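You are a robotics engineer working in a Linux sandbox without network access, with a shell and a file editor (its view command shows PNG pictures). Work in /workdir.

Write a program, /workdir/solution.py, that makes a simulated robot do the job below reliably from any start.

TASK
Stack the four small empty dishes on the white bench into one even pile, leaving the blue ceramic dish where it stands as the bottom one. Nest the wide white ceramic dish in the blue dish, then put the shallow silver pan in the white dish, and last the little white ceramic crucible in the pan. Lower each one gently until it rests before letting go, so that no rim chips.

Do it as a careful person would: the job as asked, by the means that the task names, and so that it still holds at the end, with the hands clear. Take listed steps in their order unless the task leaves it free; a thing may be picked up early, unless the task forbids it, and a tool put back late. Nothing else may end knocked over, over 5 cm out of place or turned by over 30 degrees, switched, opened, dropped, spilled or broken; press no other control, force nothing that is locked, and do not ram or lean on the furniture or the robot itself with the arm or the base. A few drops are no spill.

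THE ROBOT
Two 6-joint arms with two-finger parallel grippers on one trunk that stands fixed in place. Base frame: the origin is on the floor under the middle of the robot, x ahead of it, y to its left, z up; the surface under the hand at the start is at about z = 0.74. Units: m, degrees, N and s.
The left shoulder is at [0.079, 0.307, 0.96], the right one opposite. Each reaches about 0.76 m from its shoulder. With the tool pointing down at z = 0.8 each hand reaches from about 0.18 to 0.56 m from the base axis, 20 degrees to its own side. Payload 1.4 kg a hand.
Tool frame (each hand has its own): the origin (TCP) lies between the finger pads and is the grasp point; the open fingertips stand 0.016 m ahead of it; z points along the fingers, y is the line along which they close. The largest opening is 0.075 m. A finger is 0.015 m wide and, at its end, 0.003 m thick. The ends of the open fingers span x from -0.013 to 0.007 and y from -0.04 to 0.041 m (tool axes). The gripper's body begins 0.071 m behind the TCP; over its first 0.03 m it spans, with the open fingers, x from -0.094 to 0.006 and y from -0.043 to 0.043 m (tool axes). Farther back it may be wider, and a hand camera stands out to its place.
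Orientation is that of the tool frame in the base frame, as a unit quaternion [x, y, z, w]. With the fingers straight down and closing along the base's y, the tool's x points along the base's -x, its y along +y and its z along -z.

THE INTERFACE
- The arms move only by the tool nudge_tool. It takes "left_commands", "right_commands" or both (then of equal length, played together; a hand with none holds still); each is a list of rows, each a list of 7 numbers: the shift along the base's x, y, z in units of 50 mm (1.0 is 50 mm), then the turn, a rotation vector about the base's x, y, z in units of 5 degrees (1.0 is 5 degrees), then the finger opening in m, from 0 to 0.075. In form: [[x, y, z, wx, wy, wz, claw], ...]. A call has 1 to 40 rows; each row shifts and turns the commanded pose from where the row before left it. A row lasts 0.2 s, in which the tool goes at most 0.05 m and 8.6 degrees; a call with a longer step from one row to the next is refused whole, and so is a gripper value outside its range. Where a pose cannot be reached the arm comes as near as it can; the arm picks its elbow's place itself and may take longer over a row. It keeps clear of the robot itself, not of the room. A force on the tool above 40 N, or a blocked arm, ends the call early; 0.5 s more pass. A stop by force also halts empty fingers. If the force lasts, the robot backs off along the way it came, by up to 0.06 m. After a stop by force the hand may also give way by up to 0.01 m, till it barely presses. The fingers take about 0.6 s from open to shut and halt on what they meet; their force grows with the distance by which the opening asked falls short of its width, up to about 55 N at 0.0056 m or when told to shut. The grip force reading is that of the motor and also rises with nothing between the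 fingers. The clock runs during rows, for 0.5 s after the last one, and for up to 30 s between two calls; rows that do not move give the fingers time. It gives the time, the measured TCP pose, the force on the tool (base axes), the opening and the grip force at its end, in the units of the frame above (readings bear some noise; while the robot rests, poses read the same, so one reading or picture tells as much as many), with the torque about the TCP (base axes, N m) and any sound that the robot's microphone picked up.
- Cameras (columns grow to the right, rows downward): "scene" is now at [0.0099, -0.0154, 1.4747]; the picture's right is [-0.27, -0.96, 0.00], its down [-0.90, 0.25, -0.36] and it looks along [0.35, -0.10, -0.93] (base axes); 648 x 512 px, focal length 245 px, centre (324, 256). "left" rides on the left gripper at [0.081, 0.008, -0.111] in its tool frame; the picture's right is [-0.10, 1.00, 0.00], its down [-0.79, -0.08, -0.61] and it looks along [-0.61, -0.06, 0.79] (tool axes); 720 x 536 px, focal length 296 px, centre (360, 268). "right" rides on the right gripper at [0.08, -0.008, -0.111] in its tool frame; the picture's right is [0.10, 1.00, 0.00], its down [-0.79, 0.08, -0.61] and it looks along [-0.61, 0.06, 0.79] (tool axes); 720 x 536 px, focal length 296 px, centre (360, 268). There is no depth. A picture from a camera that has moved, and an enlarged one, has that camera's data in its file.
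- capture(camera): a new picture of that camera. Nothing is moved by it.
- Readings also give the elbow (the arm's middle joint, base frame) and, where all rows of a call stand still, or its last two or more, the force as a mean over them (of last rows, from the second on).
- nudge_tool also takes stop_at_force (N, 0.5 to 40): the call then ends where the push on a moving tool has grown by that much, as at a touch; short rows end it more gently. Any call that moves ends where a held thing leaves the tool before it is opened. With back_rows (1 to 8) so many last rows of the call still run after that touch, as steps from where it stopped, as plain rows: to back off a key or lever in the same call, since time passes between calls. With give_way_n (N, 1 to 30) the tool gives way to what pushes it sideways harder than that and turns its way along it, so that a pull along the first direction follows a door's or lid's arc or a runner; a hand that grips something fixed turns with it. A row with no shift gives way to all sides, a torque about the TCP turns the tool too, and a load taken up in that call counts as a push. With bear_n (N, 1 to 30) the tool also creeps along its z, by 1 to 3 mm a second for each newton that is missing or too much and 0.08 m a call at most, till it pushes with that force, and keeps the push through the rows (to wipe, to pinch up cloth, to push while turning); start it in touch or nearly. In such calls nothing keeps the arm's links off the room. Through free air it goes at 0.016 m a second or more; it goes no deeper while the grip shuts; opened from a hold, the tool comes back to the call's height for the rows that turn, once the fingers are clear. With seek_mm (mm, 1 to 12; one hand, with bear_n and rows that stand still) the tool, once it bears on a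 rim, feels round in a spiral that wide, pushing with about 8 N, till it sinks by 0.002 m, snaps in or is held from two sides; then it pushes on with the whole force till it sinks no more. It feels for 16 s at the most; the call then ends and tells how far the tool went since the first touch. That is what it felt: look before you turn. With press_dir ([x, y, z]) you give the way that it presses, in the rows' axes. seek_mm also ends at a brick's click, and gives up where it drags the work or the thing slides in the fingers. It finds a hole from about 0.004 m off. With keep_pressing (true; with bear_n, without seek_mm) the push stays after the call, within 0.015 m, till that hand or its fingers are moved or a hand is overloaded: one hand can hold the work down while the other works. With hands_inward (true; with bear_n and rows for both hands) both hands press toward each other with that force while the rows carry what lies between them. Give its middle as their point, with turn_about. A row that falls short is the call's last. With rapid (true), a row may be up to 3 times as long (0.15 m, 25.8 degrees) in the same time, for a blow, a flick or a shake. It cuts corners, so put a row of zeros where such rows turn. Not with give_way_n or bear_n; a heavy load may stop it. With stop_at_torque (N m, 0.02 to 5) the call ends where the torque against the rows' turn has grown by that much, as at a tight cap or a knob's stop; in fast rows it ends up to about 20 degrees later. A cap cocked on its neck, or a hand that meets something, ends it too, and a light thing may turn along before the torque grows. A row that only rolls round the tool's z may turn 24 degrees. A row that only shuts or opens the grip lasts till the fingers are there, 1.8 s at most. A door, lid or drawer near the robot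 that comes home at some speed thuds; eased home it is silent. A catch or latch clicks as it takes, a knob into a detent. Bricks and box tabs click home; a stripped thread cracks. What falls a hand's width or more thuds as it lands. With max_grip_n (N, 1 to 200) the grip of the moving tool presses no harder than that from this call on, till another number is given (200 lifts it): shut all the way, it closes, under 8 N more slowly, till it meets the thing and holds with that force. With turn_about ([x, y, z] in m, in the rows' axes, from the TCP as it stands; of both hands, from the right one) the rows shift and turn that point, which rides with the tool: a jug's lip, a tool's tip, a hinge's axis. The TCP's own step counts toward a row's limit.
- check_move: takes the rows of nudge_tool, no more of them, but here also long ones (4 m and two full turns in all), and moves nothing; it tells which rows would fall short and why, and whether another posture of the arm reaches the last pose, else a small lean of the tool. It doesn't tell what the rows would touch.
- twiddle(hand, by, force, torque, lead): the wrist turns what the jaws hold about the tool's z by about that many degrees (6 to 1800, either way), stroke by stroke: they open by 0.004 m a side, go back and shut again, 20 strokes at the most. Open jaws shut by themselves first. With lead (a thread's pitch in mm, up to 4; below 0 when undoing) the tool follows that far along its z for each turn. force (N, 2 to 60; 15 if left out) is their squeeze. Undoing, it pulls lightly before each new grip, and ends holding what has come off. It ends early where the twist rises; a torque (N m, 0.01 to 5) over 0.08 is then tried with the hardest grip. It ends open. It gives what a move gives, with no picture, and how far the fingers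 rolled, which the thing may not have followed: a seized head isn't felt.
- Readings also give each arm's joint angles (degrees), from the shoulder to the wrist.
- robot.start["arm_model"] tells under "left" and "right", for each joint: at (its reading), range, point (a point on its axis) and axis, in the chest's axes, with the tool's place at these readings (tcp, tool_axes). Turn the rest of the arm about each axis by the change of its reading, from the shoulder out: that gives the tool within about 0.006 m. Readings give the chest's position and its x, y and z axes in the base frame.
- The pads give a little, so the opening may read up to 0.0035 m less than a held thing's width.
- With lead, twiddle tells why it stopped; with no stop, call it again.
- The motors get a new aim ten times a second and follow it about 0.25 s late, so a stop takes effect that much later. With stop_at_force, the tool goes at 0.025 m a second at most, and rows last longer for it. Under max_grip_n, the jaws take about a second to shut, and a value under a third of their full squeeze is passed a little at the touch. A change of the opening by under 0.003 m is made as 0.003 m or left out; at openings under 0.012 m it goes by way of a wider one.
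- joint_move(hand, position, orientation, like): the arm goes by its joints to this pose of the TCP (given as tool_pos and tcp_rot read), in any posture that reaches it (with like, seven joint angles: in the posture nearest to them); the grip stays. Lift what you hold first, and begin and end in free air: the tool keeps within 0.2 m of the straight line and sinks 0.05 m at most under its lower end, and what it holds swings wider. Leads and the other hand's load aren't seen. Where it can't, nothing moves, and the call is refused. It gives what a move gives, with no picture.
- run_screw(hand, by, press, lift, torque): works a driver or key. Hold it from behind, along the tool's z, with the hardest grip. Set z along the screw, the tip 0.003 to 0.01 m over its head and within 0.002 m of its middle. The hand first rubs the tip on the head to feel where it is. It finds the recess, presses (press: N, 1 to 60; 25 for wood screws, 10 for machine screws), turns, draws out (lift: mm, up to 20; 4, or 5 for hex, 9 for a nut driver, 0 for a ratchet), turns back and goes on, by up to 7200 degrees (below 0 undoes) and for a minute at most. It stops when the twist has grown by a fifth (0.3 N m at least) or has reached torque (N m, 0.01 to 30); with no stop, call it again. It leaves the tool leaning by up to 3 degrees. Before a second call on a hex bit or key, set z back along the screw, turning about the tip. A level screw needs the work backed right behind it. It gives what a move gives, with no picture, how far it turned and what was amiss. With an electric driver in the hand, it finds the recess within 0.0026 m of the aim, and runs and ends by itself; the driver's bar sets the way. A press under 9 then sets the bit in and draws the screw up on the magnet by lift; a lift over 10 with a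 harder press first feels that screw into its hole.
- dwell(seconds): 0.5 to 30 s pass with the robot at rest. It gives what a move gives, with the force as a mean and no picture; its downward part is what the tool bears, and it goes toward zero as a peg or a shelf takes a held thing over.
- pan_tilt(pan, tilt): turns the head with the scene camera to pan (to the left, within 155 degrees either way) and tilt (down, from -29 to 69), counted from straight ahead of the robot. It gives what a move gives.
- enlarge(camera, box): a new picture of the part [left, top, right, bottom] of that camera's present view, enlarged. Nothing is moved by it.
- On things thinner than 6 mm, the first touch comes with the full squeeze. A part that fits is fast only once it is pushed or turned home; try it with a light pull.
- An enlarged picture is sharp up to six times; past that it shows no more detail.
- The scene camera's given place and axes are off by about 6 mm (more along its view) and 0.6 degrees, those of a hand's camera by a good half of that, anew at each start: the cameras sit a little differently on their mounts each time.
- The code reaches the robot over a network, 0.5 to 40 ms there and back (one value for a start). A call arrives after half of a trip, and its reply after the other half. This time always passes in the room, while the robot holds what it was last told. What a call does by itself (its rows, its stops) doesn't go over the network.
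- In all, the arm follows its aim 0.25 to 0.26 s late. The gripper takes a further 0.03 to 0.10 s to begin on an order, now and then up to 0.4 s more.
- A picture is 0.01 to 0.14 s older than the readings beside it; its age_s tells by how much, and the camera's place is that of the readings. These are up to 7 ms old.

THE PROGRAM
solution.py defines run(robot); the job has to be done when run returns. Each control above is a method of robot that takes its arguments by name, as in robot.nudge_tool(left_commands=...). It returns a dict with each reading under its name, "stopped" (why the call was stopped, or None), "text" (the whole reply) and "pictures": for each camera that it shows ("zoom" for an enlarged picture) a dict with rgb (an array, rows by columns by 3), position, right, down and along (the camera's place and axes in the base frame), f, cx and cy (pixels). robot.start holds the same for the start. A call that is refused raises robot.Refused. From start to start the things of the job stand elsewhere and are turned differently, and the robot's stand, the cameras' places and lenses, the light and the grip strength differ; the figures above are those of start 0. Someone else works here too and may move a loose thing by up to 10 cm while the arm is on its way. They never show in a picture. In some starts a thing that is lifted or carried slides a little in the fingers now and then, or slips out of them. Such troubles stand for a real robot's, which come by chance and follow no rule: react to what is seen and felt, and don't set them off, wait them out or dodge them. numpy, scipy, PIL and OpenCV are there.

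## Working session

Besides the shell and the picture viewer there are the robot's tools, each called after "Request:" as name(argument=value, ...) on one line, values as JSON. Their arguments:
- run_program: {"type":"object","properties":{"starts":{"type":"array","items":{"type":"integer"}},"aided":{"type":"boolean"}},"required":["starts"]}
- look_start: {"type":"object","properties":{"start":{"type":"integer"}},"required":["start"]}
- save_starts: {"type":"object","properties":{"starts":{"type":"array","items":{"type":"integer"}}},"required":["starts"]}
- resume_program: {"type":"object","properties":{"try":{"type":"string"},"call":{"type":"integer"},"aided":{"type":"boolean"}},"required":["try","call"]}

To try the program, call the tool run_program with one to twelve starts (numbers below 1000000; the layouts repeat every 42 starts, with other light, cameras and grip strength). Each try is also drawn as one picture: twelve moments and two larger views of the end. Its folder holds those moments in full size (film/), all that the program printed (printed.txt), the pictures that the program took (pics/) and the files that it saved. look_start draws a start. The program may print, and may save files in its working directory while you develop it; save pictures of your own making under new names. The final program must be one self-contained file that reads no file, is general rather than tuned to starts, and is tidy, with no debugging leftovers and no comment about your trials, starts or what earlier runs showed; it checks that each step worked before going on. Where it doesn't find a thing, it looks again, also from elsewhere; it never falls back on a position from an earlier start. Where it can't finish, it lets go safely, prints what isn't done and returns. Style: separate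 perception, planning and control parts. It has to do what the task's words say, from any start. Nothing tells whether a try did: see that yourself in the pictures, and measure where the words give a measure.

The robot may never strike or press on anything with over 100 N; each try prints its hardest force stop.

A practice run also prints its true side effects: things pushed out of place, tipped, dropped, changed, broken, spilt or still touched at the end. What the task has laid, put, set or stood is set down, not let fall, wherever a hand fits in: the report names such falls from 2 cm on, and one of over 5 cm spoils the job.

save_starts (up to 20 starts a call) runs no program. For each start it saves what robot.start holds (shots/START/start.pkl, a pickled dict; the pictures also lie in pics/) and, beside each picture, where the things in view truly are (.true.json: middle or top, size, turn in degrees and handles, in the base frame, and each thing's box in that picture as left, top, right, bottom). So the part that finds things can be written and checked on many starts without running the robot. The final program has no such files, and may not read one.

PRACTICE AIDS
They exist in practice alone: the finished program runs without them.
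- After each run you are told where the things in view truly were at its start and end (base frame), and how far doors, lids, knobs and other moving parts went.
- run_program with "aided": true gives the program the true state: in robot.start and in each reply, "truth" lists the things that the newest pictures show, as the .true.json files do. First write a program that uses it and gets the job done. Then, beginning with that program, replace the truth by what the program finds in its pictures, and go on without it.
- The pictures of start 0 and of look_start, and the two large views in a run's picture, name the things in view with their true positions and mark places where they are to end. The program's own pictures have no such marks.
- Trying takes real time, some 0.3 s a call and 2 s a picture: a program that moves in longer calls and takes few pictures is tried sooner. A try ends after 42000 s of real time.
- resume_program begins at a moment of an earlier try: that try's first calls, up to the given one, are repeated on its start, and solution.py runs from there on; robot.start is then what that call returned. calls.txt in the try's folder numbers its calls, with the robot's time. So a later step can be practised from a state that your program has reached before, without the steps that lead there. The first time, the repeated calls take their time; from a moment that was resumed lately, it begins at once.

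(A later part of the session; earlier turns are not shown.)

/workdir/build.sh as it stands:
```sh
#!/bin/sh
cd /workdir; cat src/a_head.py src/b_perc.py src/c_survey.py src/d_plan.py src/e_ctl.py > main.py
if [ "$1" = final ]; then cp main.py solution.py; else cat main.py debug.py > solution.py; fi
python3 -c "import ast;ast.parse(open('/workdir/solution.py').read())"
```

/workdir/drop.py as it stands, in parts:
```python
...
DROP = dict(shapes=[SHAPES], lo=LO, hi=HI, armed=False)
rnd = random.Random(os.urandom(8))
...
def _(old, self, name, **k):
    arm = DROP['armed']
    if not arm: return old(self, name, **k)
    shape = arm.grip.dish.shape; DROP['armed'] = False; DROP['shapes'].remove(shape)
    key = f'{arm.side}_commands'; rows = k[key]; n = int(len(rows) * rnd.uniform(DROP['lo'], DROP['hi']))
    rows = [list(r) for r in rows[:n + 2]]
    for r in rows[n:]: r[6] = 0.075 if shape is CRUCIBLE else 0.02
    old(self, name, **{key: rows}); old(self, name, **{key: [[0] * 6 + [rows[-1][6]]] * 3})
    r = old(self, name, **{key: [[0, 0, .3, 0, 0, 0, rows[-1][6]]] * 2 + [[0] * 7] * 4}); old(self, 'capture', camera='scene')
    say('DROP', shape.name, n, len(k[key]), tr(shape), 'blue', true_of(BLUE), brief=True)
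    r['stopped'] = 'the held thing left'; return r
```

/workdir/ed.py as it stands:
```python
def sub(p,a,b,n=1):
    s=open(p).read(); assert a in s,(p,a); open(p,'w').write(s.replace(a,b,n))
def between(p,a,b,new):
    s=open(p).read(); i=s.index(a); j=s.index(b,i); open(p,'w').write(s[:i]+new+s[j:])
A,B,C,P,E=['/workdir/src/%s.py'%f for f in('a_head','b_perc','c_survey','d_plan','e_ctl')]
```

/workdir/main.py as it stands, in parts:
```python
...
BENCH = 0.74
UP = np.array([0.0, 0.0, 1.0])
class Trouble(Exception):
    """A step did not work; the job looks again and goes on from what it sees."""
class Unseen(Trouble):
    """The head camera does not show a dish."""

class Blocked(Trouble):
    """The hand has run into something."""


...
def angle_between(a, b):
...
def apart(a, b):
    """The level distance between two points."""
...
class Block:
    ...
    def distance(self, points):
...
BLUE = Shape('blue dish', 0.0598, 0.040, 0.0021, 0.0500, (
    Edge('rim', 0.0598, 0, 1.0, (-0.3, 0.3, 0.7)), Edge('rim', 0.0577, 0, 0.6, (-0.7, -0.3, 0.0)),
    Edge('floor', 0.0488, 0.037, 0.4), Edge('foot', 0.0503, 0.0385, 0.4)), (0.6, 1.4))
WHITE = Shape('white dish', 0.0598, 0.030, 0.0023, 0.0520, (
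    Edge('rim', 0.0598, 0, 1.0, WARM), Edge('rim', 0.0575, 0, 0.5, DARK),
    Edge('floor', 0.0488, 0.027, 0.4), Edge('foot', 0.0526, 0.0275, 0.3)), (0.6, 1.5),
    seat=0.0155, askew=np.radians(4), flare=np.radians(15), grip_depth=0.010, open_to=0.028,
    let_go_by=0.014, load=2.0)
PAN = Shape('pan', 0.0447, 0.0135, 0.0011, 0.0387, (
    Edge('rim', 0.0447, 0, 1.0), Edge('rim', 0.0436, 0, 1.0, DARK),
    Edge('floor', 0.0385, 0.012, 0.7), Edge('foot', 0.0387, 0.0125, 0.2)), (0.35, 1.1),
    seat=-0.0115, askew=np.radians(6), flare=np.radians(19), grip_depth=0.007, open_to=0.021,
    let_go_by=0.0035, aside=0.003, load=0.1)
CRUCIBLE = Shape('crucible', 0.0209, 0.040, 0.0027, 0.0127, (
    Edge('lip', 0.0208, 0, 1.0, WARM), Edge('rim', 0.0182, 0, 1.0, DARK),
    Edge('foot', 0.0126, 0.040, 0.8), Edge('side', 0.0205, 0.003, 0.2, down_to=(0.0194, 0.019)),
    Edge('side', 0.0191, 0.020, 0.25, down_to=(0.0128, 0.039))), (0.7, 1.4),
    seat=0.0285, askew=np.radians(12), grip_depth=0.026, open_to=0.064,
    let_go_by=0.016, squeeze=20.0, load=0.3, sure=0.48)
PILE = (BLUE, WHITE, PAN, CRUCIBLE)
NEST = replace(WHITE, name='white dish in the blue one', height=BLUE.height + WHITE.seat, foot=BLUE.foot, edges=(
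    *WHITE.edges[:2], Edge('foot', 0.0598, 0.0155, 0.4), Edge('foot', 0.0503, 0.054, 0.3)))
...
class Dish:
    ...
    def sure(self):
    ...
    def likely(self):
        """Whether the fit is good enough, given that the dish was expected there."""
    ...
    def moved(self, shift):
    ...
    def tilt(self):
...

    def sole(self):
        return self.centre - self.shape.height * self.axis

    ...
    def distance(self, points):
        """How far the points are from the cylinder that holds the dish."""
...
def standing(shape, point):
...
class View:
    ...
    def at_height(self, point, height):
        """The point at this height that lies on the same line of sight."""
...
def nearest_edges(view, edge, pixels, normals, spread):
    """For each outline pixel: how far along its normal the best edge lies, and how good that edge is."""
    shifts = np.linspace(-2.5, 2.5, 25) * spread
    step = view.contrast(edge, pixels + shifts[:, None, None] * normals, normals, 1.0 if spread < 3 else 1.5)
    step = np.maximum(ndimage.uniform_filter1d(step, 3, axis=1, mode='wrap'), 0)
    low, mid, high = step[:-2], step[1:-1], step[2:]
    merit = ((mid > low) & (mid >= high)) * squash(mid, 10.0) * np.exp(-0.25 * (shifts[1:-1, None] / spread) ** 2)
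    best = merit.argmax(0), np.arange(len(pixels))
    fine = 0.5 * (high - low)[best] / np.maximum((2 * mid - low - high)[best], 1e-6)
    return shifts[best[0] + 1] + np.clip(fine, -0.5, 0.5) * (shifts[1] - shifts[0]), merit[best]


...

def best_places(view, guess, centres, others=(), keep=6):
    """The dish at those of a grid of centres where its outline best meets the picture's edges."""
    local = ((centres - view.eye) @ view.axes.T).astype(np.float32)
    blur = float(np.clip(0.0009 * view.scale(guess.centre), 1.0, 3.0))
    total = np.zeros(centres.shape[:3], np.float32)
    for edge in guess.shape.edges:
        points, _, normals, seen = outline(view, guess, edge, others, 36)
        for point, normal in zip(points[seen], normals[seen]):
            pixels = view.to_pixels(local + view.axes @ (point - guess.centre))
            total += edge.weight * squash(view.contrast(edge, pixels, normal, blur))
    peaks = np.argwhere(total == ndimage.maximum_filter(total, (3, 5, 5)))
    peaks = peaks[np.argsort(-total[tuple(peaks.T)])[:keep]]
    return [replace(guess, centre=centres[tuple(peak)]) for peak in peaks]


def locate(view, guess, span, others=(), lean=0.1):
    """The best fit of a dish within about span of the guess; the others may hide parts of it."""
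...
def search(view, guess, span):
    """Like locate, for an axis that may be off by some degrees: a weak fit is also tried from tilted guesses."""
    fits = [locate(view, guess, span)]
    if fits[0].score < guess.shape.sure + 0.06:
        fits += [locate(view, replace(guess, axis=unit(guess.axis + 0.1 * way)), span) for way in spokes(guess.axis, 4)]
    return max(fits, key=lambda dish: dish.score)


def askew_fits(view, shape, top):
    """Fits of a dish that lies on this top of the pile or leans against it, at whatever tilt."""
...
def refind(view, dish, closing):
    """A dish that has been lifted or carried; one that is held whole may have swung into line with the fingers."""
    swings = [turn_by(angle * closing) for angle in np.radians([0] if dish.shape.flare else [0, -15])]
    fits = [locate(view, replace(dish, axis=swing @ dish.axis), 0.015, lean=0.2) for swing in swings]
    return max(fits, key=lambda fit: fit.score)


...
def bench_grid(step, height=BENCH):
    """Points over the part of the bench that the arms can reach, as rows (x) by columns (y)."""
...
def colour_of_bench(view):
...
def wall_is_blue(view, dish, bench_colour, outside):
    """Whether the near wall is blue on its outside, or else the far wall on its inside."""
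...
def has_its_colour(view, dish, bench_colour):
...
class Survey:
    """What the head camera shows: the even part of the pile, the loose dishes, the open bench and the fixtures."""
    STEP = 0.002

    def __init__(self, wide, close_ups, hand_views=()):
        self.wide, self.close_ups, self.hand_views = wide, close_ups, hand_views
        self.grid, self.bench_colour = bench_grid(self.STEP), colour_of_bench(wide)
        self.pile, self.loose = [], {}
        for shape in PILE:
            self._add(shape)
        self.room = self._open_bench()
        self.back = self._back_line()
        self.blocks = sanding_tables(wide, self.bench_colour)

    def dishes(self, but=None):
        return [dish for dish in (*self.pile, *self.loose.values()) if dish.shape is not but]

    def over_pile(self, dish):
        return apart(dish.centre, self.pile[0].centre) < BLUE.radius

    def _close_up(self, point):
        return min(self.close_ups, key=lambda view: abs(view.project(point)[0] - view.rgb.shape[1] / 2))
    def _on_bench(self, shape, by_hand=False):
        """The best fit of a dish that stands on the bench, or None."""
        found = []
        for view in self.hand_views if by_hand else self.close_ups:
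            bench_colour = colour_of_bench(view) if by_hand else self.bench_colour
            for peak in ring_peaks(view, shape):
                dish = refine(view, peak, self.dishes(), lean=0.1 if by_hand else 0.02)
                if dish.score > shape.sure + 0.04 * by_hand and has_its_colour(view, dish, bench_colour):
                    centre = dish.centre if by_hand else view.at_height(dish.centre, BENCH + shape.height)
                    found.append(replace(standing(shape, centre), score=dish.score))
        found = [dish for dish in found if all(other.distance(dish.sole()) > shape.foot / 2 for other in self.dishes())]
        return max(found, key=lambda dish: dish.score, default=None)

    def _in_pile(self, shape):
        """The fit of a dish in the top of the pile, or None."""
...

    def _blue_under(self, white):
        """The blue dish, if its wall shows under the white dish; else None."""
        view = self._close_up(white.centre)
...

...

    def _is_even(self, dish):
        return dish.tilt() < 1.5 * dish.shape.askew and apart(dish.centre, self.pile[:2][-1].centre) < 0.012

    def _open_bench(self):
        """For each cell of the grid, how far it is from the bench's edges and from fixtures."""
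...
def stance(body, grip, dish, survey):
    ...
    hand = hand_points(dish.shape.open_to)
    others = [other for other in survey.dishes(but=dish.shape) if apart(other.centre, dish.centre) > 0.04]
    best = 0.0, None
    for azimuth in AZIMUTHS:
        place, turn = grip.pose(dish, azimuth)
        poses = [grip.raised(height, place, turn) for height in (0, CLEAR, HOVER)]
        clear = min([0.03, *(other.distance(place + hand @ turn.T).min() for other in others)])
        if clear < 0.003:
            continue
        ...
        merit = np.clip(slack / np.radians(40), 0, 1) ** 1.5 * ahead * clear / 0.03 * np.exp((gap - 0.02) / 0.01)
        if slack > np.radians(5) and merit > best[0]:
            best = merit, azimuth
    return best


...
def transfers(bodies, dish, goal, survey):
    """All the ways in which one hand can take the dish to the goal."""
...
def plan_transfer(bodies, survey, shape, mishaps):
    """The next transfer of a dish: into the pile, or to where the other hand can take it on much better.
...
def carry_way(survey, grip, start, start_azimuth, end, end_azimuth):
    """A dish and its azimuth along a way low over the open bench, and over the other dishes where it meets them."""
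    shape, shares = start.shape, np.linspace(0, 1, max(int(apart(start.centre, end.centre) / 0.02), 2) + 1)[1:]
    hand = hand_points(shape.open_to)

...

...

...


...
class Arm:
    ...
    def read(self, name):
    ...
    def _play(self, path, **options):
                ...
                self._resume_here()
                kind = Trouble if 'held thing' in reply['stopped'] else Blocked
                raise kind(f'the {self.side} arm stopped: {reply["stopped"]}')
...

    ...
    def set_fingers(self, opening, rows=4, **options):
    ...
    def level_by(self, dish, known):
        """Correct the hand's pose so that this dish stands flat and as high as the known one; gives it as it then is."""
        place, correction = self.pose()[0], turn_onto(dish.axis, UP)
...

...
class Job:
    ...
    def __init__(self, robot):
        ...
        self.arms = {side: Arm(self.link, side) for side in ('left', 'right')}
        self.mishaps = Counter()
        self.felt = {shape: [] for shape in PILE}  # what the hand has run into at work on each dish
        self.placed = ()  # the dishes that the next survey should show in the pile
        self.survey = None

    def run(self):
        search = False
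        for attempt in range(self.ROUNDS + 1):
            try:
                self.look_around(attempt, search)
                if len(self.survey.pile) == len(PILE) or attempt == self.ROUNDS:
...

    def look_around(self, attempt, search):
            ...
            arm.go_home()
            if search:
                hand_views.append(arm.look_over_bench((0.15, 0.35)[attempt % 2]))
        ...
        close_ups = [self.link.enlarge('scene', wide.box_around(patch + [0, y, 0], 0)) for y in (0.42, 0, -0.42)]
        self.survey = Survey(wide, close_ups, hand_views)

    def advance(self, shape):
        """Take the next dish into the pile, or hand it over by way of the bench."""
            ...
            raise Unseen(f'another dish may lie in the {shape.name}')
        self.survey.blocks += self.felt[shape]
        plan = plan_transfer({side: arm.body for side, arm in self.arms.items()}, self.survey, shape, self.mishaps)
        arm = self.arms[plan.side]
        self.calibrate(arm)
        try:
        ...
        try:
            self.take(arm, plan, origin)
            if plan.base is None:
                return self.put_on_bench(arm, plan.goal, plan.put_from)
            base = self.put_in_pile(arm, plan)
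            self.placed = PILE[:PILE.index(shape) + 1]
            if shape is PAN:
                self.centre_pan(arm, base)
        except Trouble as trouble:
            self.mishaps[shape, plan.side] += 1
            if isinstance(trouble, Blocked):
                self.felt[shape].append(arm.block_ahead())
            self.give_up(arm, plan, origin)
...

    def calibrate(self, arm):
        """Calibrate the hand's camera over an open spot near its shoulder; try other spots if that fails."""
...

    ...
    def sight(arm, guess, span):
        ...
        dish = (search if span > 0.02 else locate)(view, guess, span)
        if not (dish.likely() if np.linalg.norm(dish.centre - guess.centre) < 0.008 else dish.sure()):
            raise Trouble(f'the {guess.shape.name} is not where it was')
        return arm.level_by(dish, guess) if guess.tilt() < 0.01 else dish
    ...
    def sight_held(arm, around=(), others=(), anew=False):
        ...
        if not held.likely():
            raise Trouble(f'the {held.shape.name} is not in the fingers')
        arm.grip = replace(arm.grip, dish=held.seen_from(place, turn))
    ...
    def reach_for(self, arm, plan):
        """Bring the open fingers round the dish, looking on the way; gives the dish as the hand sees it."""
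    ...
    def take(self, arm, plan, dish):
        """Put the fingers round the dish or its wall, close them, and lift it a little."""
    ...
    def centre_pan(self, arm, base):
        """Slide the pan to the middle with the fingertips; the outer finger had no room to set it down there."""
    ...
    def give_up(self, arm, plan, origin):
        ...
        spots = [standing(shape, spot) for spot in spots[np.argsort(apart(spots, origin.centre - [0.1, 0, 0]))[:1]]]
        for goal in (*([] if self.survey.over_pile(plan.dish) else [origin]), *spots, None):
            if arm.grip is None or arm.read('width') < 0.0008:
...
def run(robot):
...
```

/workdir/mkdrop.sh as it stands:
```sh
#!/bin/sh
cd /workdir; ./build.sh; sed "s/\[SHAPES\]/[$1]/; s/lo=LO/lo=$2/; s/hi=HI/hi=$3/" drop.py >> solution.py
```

View /tmp/m.png

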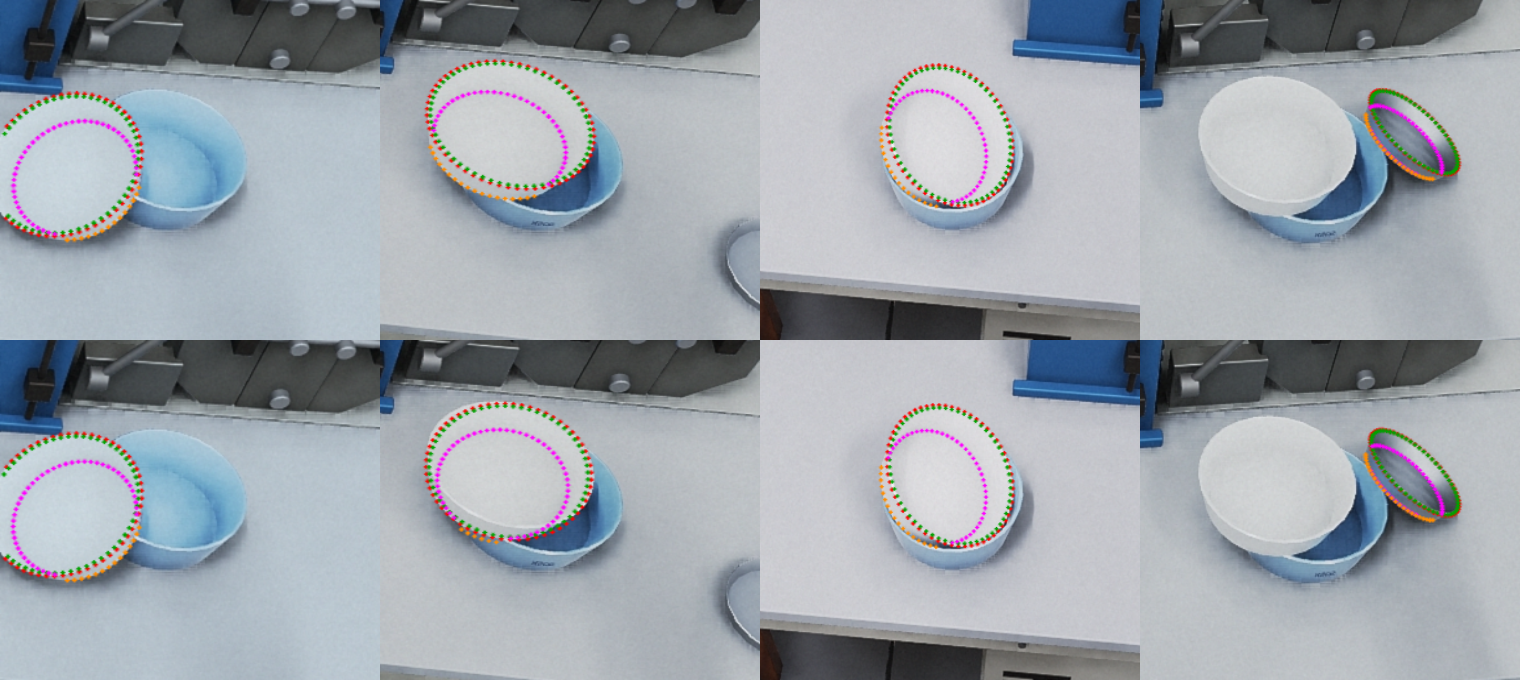

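```bash
cd /workdir; cat > /tmp/e.py <<'EOF'
from ed import *
sub(A,'''    def sole(self):''','''    def leans(self):
        return self.tilt() > np.radians(8)

    def sole(self):''')
between(C,'''    """What the head camera shows''',"        self.room = self._open_bench()",'''    """What the head camera shows: the even part of the pile, the loose dishes, the open bench and the fixtures.

    A fallen dish can hide the pile, so the pile may be given as it stood before the fall.
    """
    STEP = 0.002

    def __init__(self, wide, close_ups, hand_views=(), pile=()):
        self.wide, self.close_ups, self.hand_views = wide, close_ups, hand_views
        self.grid, self.bench_colour = bench_grid(self.STEP), colour_of_bench(wide)
        self.pile, self.loose = list(pile) or [self._blue()], {}
        for shape in PILE[len(self.pile):]:
            self._add(shape, may_have_fallen=bool(pile))
''')
between(C,"    def _blue_under(self, white):","    def _is_even",'''    def _askew(self, shape):
        """The fit of a dish that lies on the pile or leans against it, as high as it must be to rest so; or None."""
        top = self.pile[-1]
        view = self._close_up(top.centre)
        dish = best(fit for fit in askew_fits(view, shape, top) if has_its_colour(view, fit, self.bench_colour))
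        if not (dish and dish.score > shape.sure + 0.04 and (dish.leans() or self.over_pile(dish))):
            return None
        dip = shape.foot * np.sin(dish.tilt())
        lowest = max(top.centre[2] - 1.4 * dip, top.sole()[2]) if self.over_pile(dish) else BENCH
        return replace(dish, centre=view.at_height(dish.centre, lowest + dip + shape.height * dish.axis[2]))

    def _blue_under(self, white):
        """The blue dish, if its wall shows under the white dish; else None."""
        view = self._close_up(white.centre)
        blue = standing(BLUE, view.at_height(white.centre, BENCH + BLUE.height + WHITE.seat))
        return blue if wall_is_blue(view, blue, self.bench_colour, True) else None

    def _blue(self):
        blue = self._on_bench(BLUE)
        white = None if blue else self._on_bench(WHITE)
        blue = blue or (white and self._blue_under(white)) or self._on_bench(BLUE, by_hand=True)
        if not blue:
            raise Unseen('the blue dish is not in sight')
        return blue

    def _add(self, shape, may_have_fallen):
        is_next = shape is PILE[len(self.pile)]
        nested, free = self._in_pile(shape) if is_next else None, self._on_bench(shape)
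        dish = best([nested, free])
        if dish and dish is nested and self._is_even(dish):
            self.pile.append(replace(dish, axis=UP))
            return
        if is_next and may_have_fallen and shape.flare and (askew := self._askew(shape)):
            dish = best([askew, free])
        if dish := dish or self._on_bench(shape, by_hand=True):
            self.loose[shape] = dish

''')
sub(C,"        self.pile, self.loose = list(pile) or [self._blue()], {}\n","        self.pile, self.loose = list(pile), {}\n        if not pile:\n            self.pile.append(self._blue())\n")
sub(C,'''        found = [dish for dish in found if all(other.distance(dish.sole()) > shape.foot / 2 for other in self.dishes())]
        return max(found, key=lambda dish: dish.score, default=None)''','''        return best(fit for fit in found if all(other.distance(fit.sole()) > shape.foot / 2 for other in self.dishes()))''')
sub(B,'''def best_places(''','''def best(fits):
    return max(filter(None, fits), key=lambda dish: dish.score, default=None)


def best_places(''')
sub(B,'''    return max(fits, key=lambda dish: dish.score)


def askew''','''    return best(fits)


def askew''')
sub(B,'''    fits = [locate(view, replace(dish, axis=swing @ dish.axis), 0.015, lean=0.2) for swing in swings]
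    return max(fits, key=lambda fit: fit.score)''','''    return best(locate(view, replace(dish, axis=swing @ dish.axis), 0.015, lean=0.2) for swing in swings)''')
# planning
sub(P,"if apart(other.centre, dish.centre) > 0.04]\n    best = 0.0, None","if dish.leans() or apart(other.centre, dish.centre) > 0.04]\n    choice = 0.0, None")
sub(P,'''        clear = min([0.03, *(other.distance(place + hand @ turn.T).min() for other in others)])
        if clear < 0.003:''','''        points = place + hand @ turn.T
        clear = min([0.03, *(other.distance(points).min() for other in others)])
        if clear < 0.003 or points[:, 2].min() < BENCH - 0.002:''')
sub(P,'''merit > best[0]:
            best = merit, azimuth
    return best''','''merit > choice[0]:
            choice = merit, azimuth
    return choice''')
sub(P,"max(int(apart(start.centre, end.centre) / 0.02), 2) + 1)[1:]","max(int(apart(start.centre, end.centre) / 0.02), 2) + 1)")
sub(B,'''    best = merit.argmax(0), np.arange(len(pixels))
    fine = 0.5 * (high - low)[best] / np.maximum((2 * mid - low - high)[best], 1e-6)
    return shifts[best[0] + 1] + np.clip(fine, -0.5, 0.5) * (shifts[1] - shifts[0]), merit[best]''','''    peak = merit.argmax(0), np.arange(len(pixels))
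    fine = 0.5 * (high - low)[peak] / np.maximum((2 * mid - low - high)[peak], 1e-6)
    return shifts[peak[0] + 1] + np.clip(fine, -0.5, 0.5) * (shifts[1] - shifts[0]), merit[peak]''')
# control
sub(E,'''        self.survey = None

''','''        self.dropped = False  # whether the dish that was taken last has left the fingers too early
        self.pan_centred = False
        self.survey = None

''')
sub(E,"        self.survey = Survey(wide, close_ups, hand_views)","        pile = self.survey.pile[:2] if self.survey and (widely or self.dropped) else ()\n        self.survey = Survey(wide, close_ups, hand_views, pile)")
s=open(E).read()
i=s.index("    def run(self):"); j=s.index("    def advance(")
body=s[i:j].replace("search = ","widely = ").replace("attempt, search)","attempt, widely)").replace("if search","if widely")
open(E,'w').write(s[:i]+body+s[j:])
sub(E,'''        self.survey.blocks += self.felt[shape]
        plan = plan_transfer({side: arm.body for side, arm in self.arms.items()}, self.survey, shape, self.mishaps)
''','''        if shape is CRUCIBLE and not self.pan_centred:
            return self.tidy_pan()
        self.survey.blocks += self.felt[shape]
        plan = plan_transfer(self.bodies, self.survey, shape, self.mishaps)
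''')
sub(E,"        self.mishaps = Counter()\n","        self.bodies = {side: arm.body for side, arm in self.arms.items()}\n        self.mishaps = Counter()\n")
sub(E,'''            self.take(arm, plan, origin)
''','''            self.take(arm, plan, origin)
            self.dropped = False
''')
sub(E,'''            self.mishaps[shape, plan.side] += 1
''','''            self.mishaps[shape, plan.side] += 1
            self.dropped |= isinstance(trouble, Dropped)
''')
sub(A,'''class Blocked(Trouble):''','''class Dropped(Trouble):
    """A dish has left the fingers."""


class Blocked(Trouble):''')
sub(E,"kind = Trouble if 'held thing'","kind = Dropped if 'held thing'")
sub(E,"raise Trouble(f'the {held.shape.name} is not in the fingers')","raise Dropped(f'the {held.shape.name} is not in the fingers')")
sub(E,'''            if shape is PAN:
                self.centre_pan(arm, base)
''','''            if shape is PAN:
                self.centre_pan(arm, base)
                self.pan_centred = True
''')
sub(E,'''    def calibrate(self, arm):''','''    def tidy_pan(self):
        """Go once to a pan that lies in the pile but has not been centred there, and centre it."""
        self.pan_centred, (_, white, pan) = True, self.survey.pile
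        plan = max(transfers(self.bodies, pan, pan, self.survey), key=lambda way: way.merit, default=None)
        if plan:
            arm = self.arms[plan.side]
            self.calibrate(arm)
            shift = self.reach_for(arm, plan).centre - pan.centre
            arm.set_fingers(PAN.let_go_by)
            self.centre_pan(arm, replace(white.moved(shift), shape=NEST))

    def calibrate(self, arm):''')
sub(E,"*([] if self.survey.over_pile(plan.dish) else [origin])","*([] if self.survey.over_pile(plan.dish) or origin.leans() else [origin])")
sub(E,'''        if not (dish.likely() if np.linalg.norm(dish.centre - guess.centre) < 0.008 else dish.sure()):
''','''        seen = dish.likely() if np.linalg.norm(dish.centre - guess.centre) < 0.008 else dish.sure()
        if not seen or angle_between(dish.axis, guess.axis) > np.radians(15):
''')
EOF
PYTHONPATH=/workdir python3 /tmp/e.py; ./build.sh; awk 'length>120{print FILENAME": "FNR": "length}' main.py; grep -n "best\b" main.py | head -30; cat t25.py; OMP_NUM_THREADS=1 python3 t8.py 0 21 > /tmp/n1.txt & (cd /workdir; OMP_NUM_THREADS=1 python3 t8.py 21 42 > /tmp/n2.txt); wait; cat /tmp/n1.txt /tmp/n2.txt | cut -c1-150
```

```text
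main.py: 843: 122
main.py: 1134: 121
383:    """For each outline pixel: how far along its normal the best edge lies, and how good that edge is."""
420:def best(fits):
425:    """The dish at those of a grid of centres where its outline best meets the picture's edges."""
440:    """The best fit of a dish within about span of the guess; the others may hide parts of it."""
455:    return best(fits)
487:    return best(locate(view, replace(dish, axis=swing @ dish.axis), 0.015, lean=0.2) for swing in swings)
621:        """The best fit of a dish that stands on the bench, or None."""
630:        return best(fit for fit in found if all(other.distance(fit.sole()) > shape.foot / 2 for other in self.dishes()))
645:        dish = best(fit for fit in askew_fits(view, shape, top) if has_its_colour(view, fit, self.bench_colour))
669:        dish = best([nested, free])
674:            dish = best([askew, free])
841:    """The merit and the azimuth of the best way to have this grip on the dish; no merit if there is none."""
# surveys on saved pictures against the logged truth
from t9 import *
import pickle,os
from multiprocessing import Pool
N={'rinsing dish':BLUE,'etching dish':WHITE,'weighing pan':PAN,'crucible':CRUCIBLE}
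def one(run):
    L=pickle.load(open(f'runs/{run}/log.pkl','rb')); out=[]
    ns=[e['n']+4 for e in L if e['kind']=='call' and e['name']=='pan_tilt']
    for k,(n,w,cs) in enumerate(views(run)):
        T=next((e['truth'] for e in L if e['kind']=='locate' and e['n']==ns[k]),None)
        if not T or not T['crucible']: continue
        T={N[a]:np.array(b['centre']) for a,b in T.items()}; true=1
        while true<4 and apart(T[PILE[true]],T[BLUE])<.012: true+=1
        try: S=Survey(w,cs)
        except Trouble as e: out.append(f'{run} {n} {e}'); continue
        bad=len(S.pile)!=true or len(S.dishes())!=4 or any(apart(d.centre,T[d.shape])>.03 for d in S.dishes())
        out.append((bad,f"{run} {n} pile {len(S.pile)}/{true} "+' '.join(f'{d.shape.name[:3]} {d.score:.2f} e{apart(d.centre,T[d.shape])*1000:.0f} t{np.degrees(d.tilt()):.0f}' for d in S.dishes()),[(d.shape.name,d.score) for d in S.pile[1:]]))
    return out
if __name__=='__main__':
    runs=[r for r in sorted(os.listdir('runs')) if r[:3] in sys.argv[1].split(',')]
    res=sum(Pool(2).map(one,runs,1),[])
    for r in res:
        if isinstance(r,str) or r[0]: print(r if isinstance(r,str) else r[1])
    print(len(res),'surveys')
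    for s in PILE[1:]: print(s.name,np.sort([v for r in res if not isinstance(r,str) for a,v in r[2] if a==s.name])[:8])
 0 whi r 0.95 -15 +24  +0 g129 | pan r 0.90 +19 +24 +24 g83 | cru l 1.00 -18  +0  +0 g110 | via [380.  -8.] cru r 1.00 -18  +0  +0 g35 |  5s
 1 whi l 0.37 +15  +0 -36 g76 | pan r 0.98 -19  +0 +12 g95 | cru l 0.35 -38 +36 -36 g26 |  2s
 2 whi l 0.55 +15 -12 -36 g149 | pan r 0.99 -19 -12  +0 g178 | cru l 0.59 -38  +0 -12 g98 |  2s
 3 whi r 0.32 -15 +48 +24 g123 | pan r 0.80 -19  +0 +12 g120 | cru l 0.89 -28  +0 -12 g81 | via [476.  16.] cru r 0.60 -38  +0  +0 g79 |  5s
 4 whi r 1.00 -15  +0  +0 g85 | pan r 0.95 +19  +0 +24 g39 | cru r 0.59 -38 +12  +0 g34 |  2s
 5 whi l 0.61 +15 -12 -36 g109 | pan r 0.99 -19 -12  +0 g130 | cru l 0.56 -38 +24 -12 g130 |  2s
 6 whi r 0.99 -15 +12  +0 g129 | pan r 0.84 +19 +36 +24 g83 | cru l 1.00 -18  +0  +0 g36 | via [380.  -8.] cru r 1.00 -18  +0  +0 g35 |  5s
 7 whi r 0.78 -15 +24  +0 g112 | pan r 0.95 -19 -24  +0 g105 | cru l 0.90 -28  +0  +0 g78 | via [428.  -8.] cru r 0.90 -28  +0  +0 g38 |  5s
 8 whi r 0.97 -15 +12 -12 g110 | pan r 0.99 +19  +0 +12 g103 | cru r 0.81 -28 +24  +0 g55 |  2s
 9 whi l 0.36 +15 -12 -48 g138 | pan r 0.99 -19 -12  +0 g120 | cru l 0.40 -38 +24 -36 g131 |  2s
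10 whi r 1.00 -15  +0  +0 g144 | pan r 0.99 +19  +0 +12 g118 | cru r 0.76 -28 +36  +0 g70 |  2s
11 whi l 0.48 +15  +0 -48 g111 | pan r 0.87 +19 +12 +36 g81 | cru l 0.50 -38 +36 -24 g21 |  2s
12 whi r 0.96 -15 +12  +0 g129 | pan r 0.95 +19  +0 +12 g204 | cru l 0.99 -18  +0 -12 g115 | via [428.  -8.] cru r 1.00 -18  +0  +0 g136 |  4s
13 whi r 0.97 -15 +12 -12 g86 | pan r 0.99 +19  +0 +12 g79 | cru l 0.90 -28  +0  +0 g74 | via [428.  -8.] cru r 0.90 -28  +0  +0 g31 |  5s
14 whi l 0.87 +15  +0 -24 g107 | pan r 0.74 -19  +0 +24 g100 | cru l 0.60 -38  +0  +0 g30 |  2s
15 whi r 1.00 -15  +0  +0 g108 | pan r 0.99 +19  +0 +12 g82 | cru r 0.60 -38  +0  +0 g57 |  2s
16 whi r 0.99 -15  +0 -12 g91 | pan r 0.99 +19  +0 +12 g84 | cru r 0.90 -28  +0  +0 g36 |  2s
17 whi l 0.95 +15  +0 -24 g141 | pan r 0.82 -19 +12 +12 g81 | cru l 0.47 -38 +48  +0 g20 |  2s
18 whi l 0.64 -15 -24 -36 g111 | pan r 0.84 +19 +24 +36 g100 | cru l 0.60 -38  +0  +0 g108 |  2s
19 whi l 0.91 +15  +0 -12 g167 | pan r 0.86 -19  +0 +24 g88 | cru l 0.90 -28  +0  +0 g99 |  2s
20 whi r 0.97 -15 +12 -12 g76 | pan r 0.99 +19  +0 +12 g69 | cru r 0.85 -28 +24  +0 g21 |  2s
21 whi r 0.95 -15 +12  +0 g125 | pan r 0.98 -19 -12  +0 g117 | cru l 1.00 -18  +0  +0 g78 | via [380.  -8.] cru r 1.00 -18  +0  +0 g52 |  5s
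22 whi r 0.79 -15 +24 -36 g107 | pan r 0.88 +19  +0 +36 g152 | cru l 1.00 -18  +0  +0 g89 | via [380.  -8.] cru r 1.00 -18  +0  +0 g135 |  5s
23 whi r 0.61 +15 +24 +24 g85 | pan r 0.95 +19  +0 +24 g131 | cru r 0.90 -28  +0  +0 g103 |  3s
24 whi r 0.92 -15  +0 -12 g96 | pan r 0.99 +19  +0 +12 g89 | cru l 0.90 -28  +0  +0 g133 | via [476.  -8.] cru r 0.90 -28  +0  +0 g41 |  5s
25 whi l 0.83 +15 -12 -24 g134 | via [524.  -8.] whi r 0.77 -15 +12  +0 g110 | pan r 0.99 -19 -12  +0 g103 | cru l 0.90 -28  +0  +0 g92 | via [476.  -
26 whi l 0.89 +15  +0 -24 g50 | pan r 0.97 -19  +0 +12 g103 | cru l 0.82 -28 -24 -12 g66 |  2s
27 whi r 0.19 -15 +48 +24 g105 | pan r 0.73 -19  +0 +24 g104 | cru l 0.90 -28  +0  +0 g163 | via [476.  -8.] cru r 0.60 -38  +0  +0 g66 |  12s
28 whi r 0.95 -15 +24  +0 g141 | pan r 0.93 +19 +12 +24 g69 | cru l 0.99 -18  +0 -12 g112 | via [428.  -8.] cru r 0.99 -18  +0  +0 g66 |  4s
29 whi l 0.62 +15 +12 -24 g105 | pan l 0.69 +19 -24 -12 g101 | cru l 0.60 -38  +0  +0 g43 |  2s
30 whi r 0.99 -15  +0 -12 g120 | pan r 0.99 +19  +0 +12 g113 | cru r 0.90 -28  +0  +0 g65 |  2s
31 whi r 0.57 +15 +36 +12 g72 | pan r 0.95 +19 -12 +12 g154 | cru r 0.90 -28  +0  +0 g106 |  2s
32 whi r 1.00 -15  +0  +0 g116 | pan r 0.95 +19  +0 +24 g70 | cru r 0.56 -38 +24  +0 g65 |  2s
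33 whi l 0.79 +15 +12 -12 g90 | pan r 0.61 -19  +0 +36 g72 | cru l 0.85 -28  +0 -24 g24 |  2s
34 whi l 0.95 +15 +24  +0 g142 | pan r 0.35 -19  +0 +48 g157 | cru l 0.99 -18  +0 -12 g33 |  2s
35 whi l 0.80 +15  +0 -24 g150 | pan r 0.99 -19 -12  +0 g197 | cru l 0.60 -38  +0  +0 g27 |  2s
36 whi l 0.79 +15  +0 -24 g139 | pan r 0.93 -19 -12 +24 g114 | cru l 0.71 -28  +0 -24 g30 |  2s
37 whi r 0.82 -15 +24  +0 g104 | pan r 0.95 -19 -12  +0 g75 | cru l 0.99 -18  +0 -12 g38 | via [428.  -8.] cru r 0.90 -28  +0  +0 g42 |  4s
38 whi r 0.99 -15 +12  +0 g106 | pan r 0.99 -19 -12  +0 g99 | cru l 0.90 -28  +0  +0 g69 | via [428.  -8.] cru r 0.90 -28  +0  +0 g32 |  5s
39 whi r 0.99 -15 +12  +0 g222 | pan r 0.95 +19  +0 +24 g78 | cru l 0.84 -28 -12  +0 g57 | via [428.  -8.] cru r 1.00 -18  +0  +0 g129 |  5s
40 whi r 0.97 -15 +12 -12 g107 | pan r 0.99 +19  +0 +12 g79 | cru l 0.99 -18  +0 -12 g128 | via [428.  -8.] cru r 1.00 -18  +0  +0 g122 |  4s
41 whi r 0.99 -15 +12  +0 g144 | pan r 0.95 +19  +0 +24 g159 | cru l 0.97 -18 -12 -12 g99 | via [428.  -8.] cru r 1.00 -18  +0  +0 g111 |  4s
```

```bash
cd /workdir; cat > /tmp/e.py <<'EOF'
from ed import *
sub(P,"""    others = [other for other in survey.dishes(but=dish.shape) if dish.leans() or apart(other.centre, dish.centre) > 0.04]
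""","""    others = [other for other in survey.dishes(but=dish.shape)
              if dish.leans() or apart(other.centre, dish.centre) > 0.04]
""")
sub(E,'''"""Correct the hand's pose so that this dish stands flat and as high as the known one; gives it as it then is."""''','''"""Correct the hand's pose so that the dish stands flat and as high as the known one; gives it as it then is."""''')
sub('/workdir/drop.py',"n = int(len(rows) * rnd.uniform(DROP['lo'], DROP['hi']))","n = int(len(rows) * rnd.uniform(DROP['lo'], DROP['hi'])) if DROP['lo'] >= 0 else max(len(rows) + rnd.randint(DROP['lo'], DROP['hi']), 1)")
EOF
PYTHONPATH=/workdir python3 /tmp/e.py; ./mkdrop.sh "WHITE, PAN" -5 0; awk 'length>120{print FILENAME": "FNR": "length}' main.py; OMP_NUM_THREADS=1 python3 t25.py 024,025 | tail
```

```text
113 surveys
white dish [0.51 0.53 0.54 0.54 0.55 0.56 0.56 0.56]
pan [0.49 0.53 0.53 0.54 0.55 0.55 0.55 0.55]
crucible [0.65 0.65 0.66 0.67 0.67 0.67 0.67 0.67]
```

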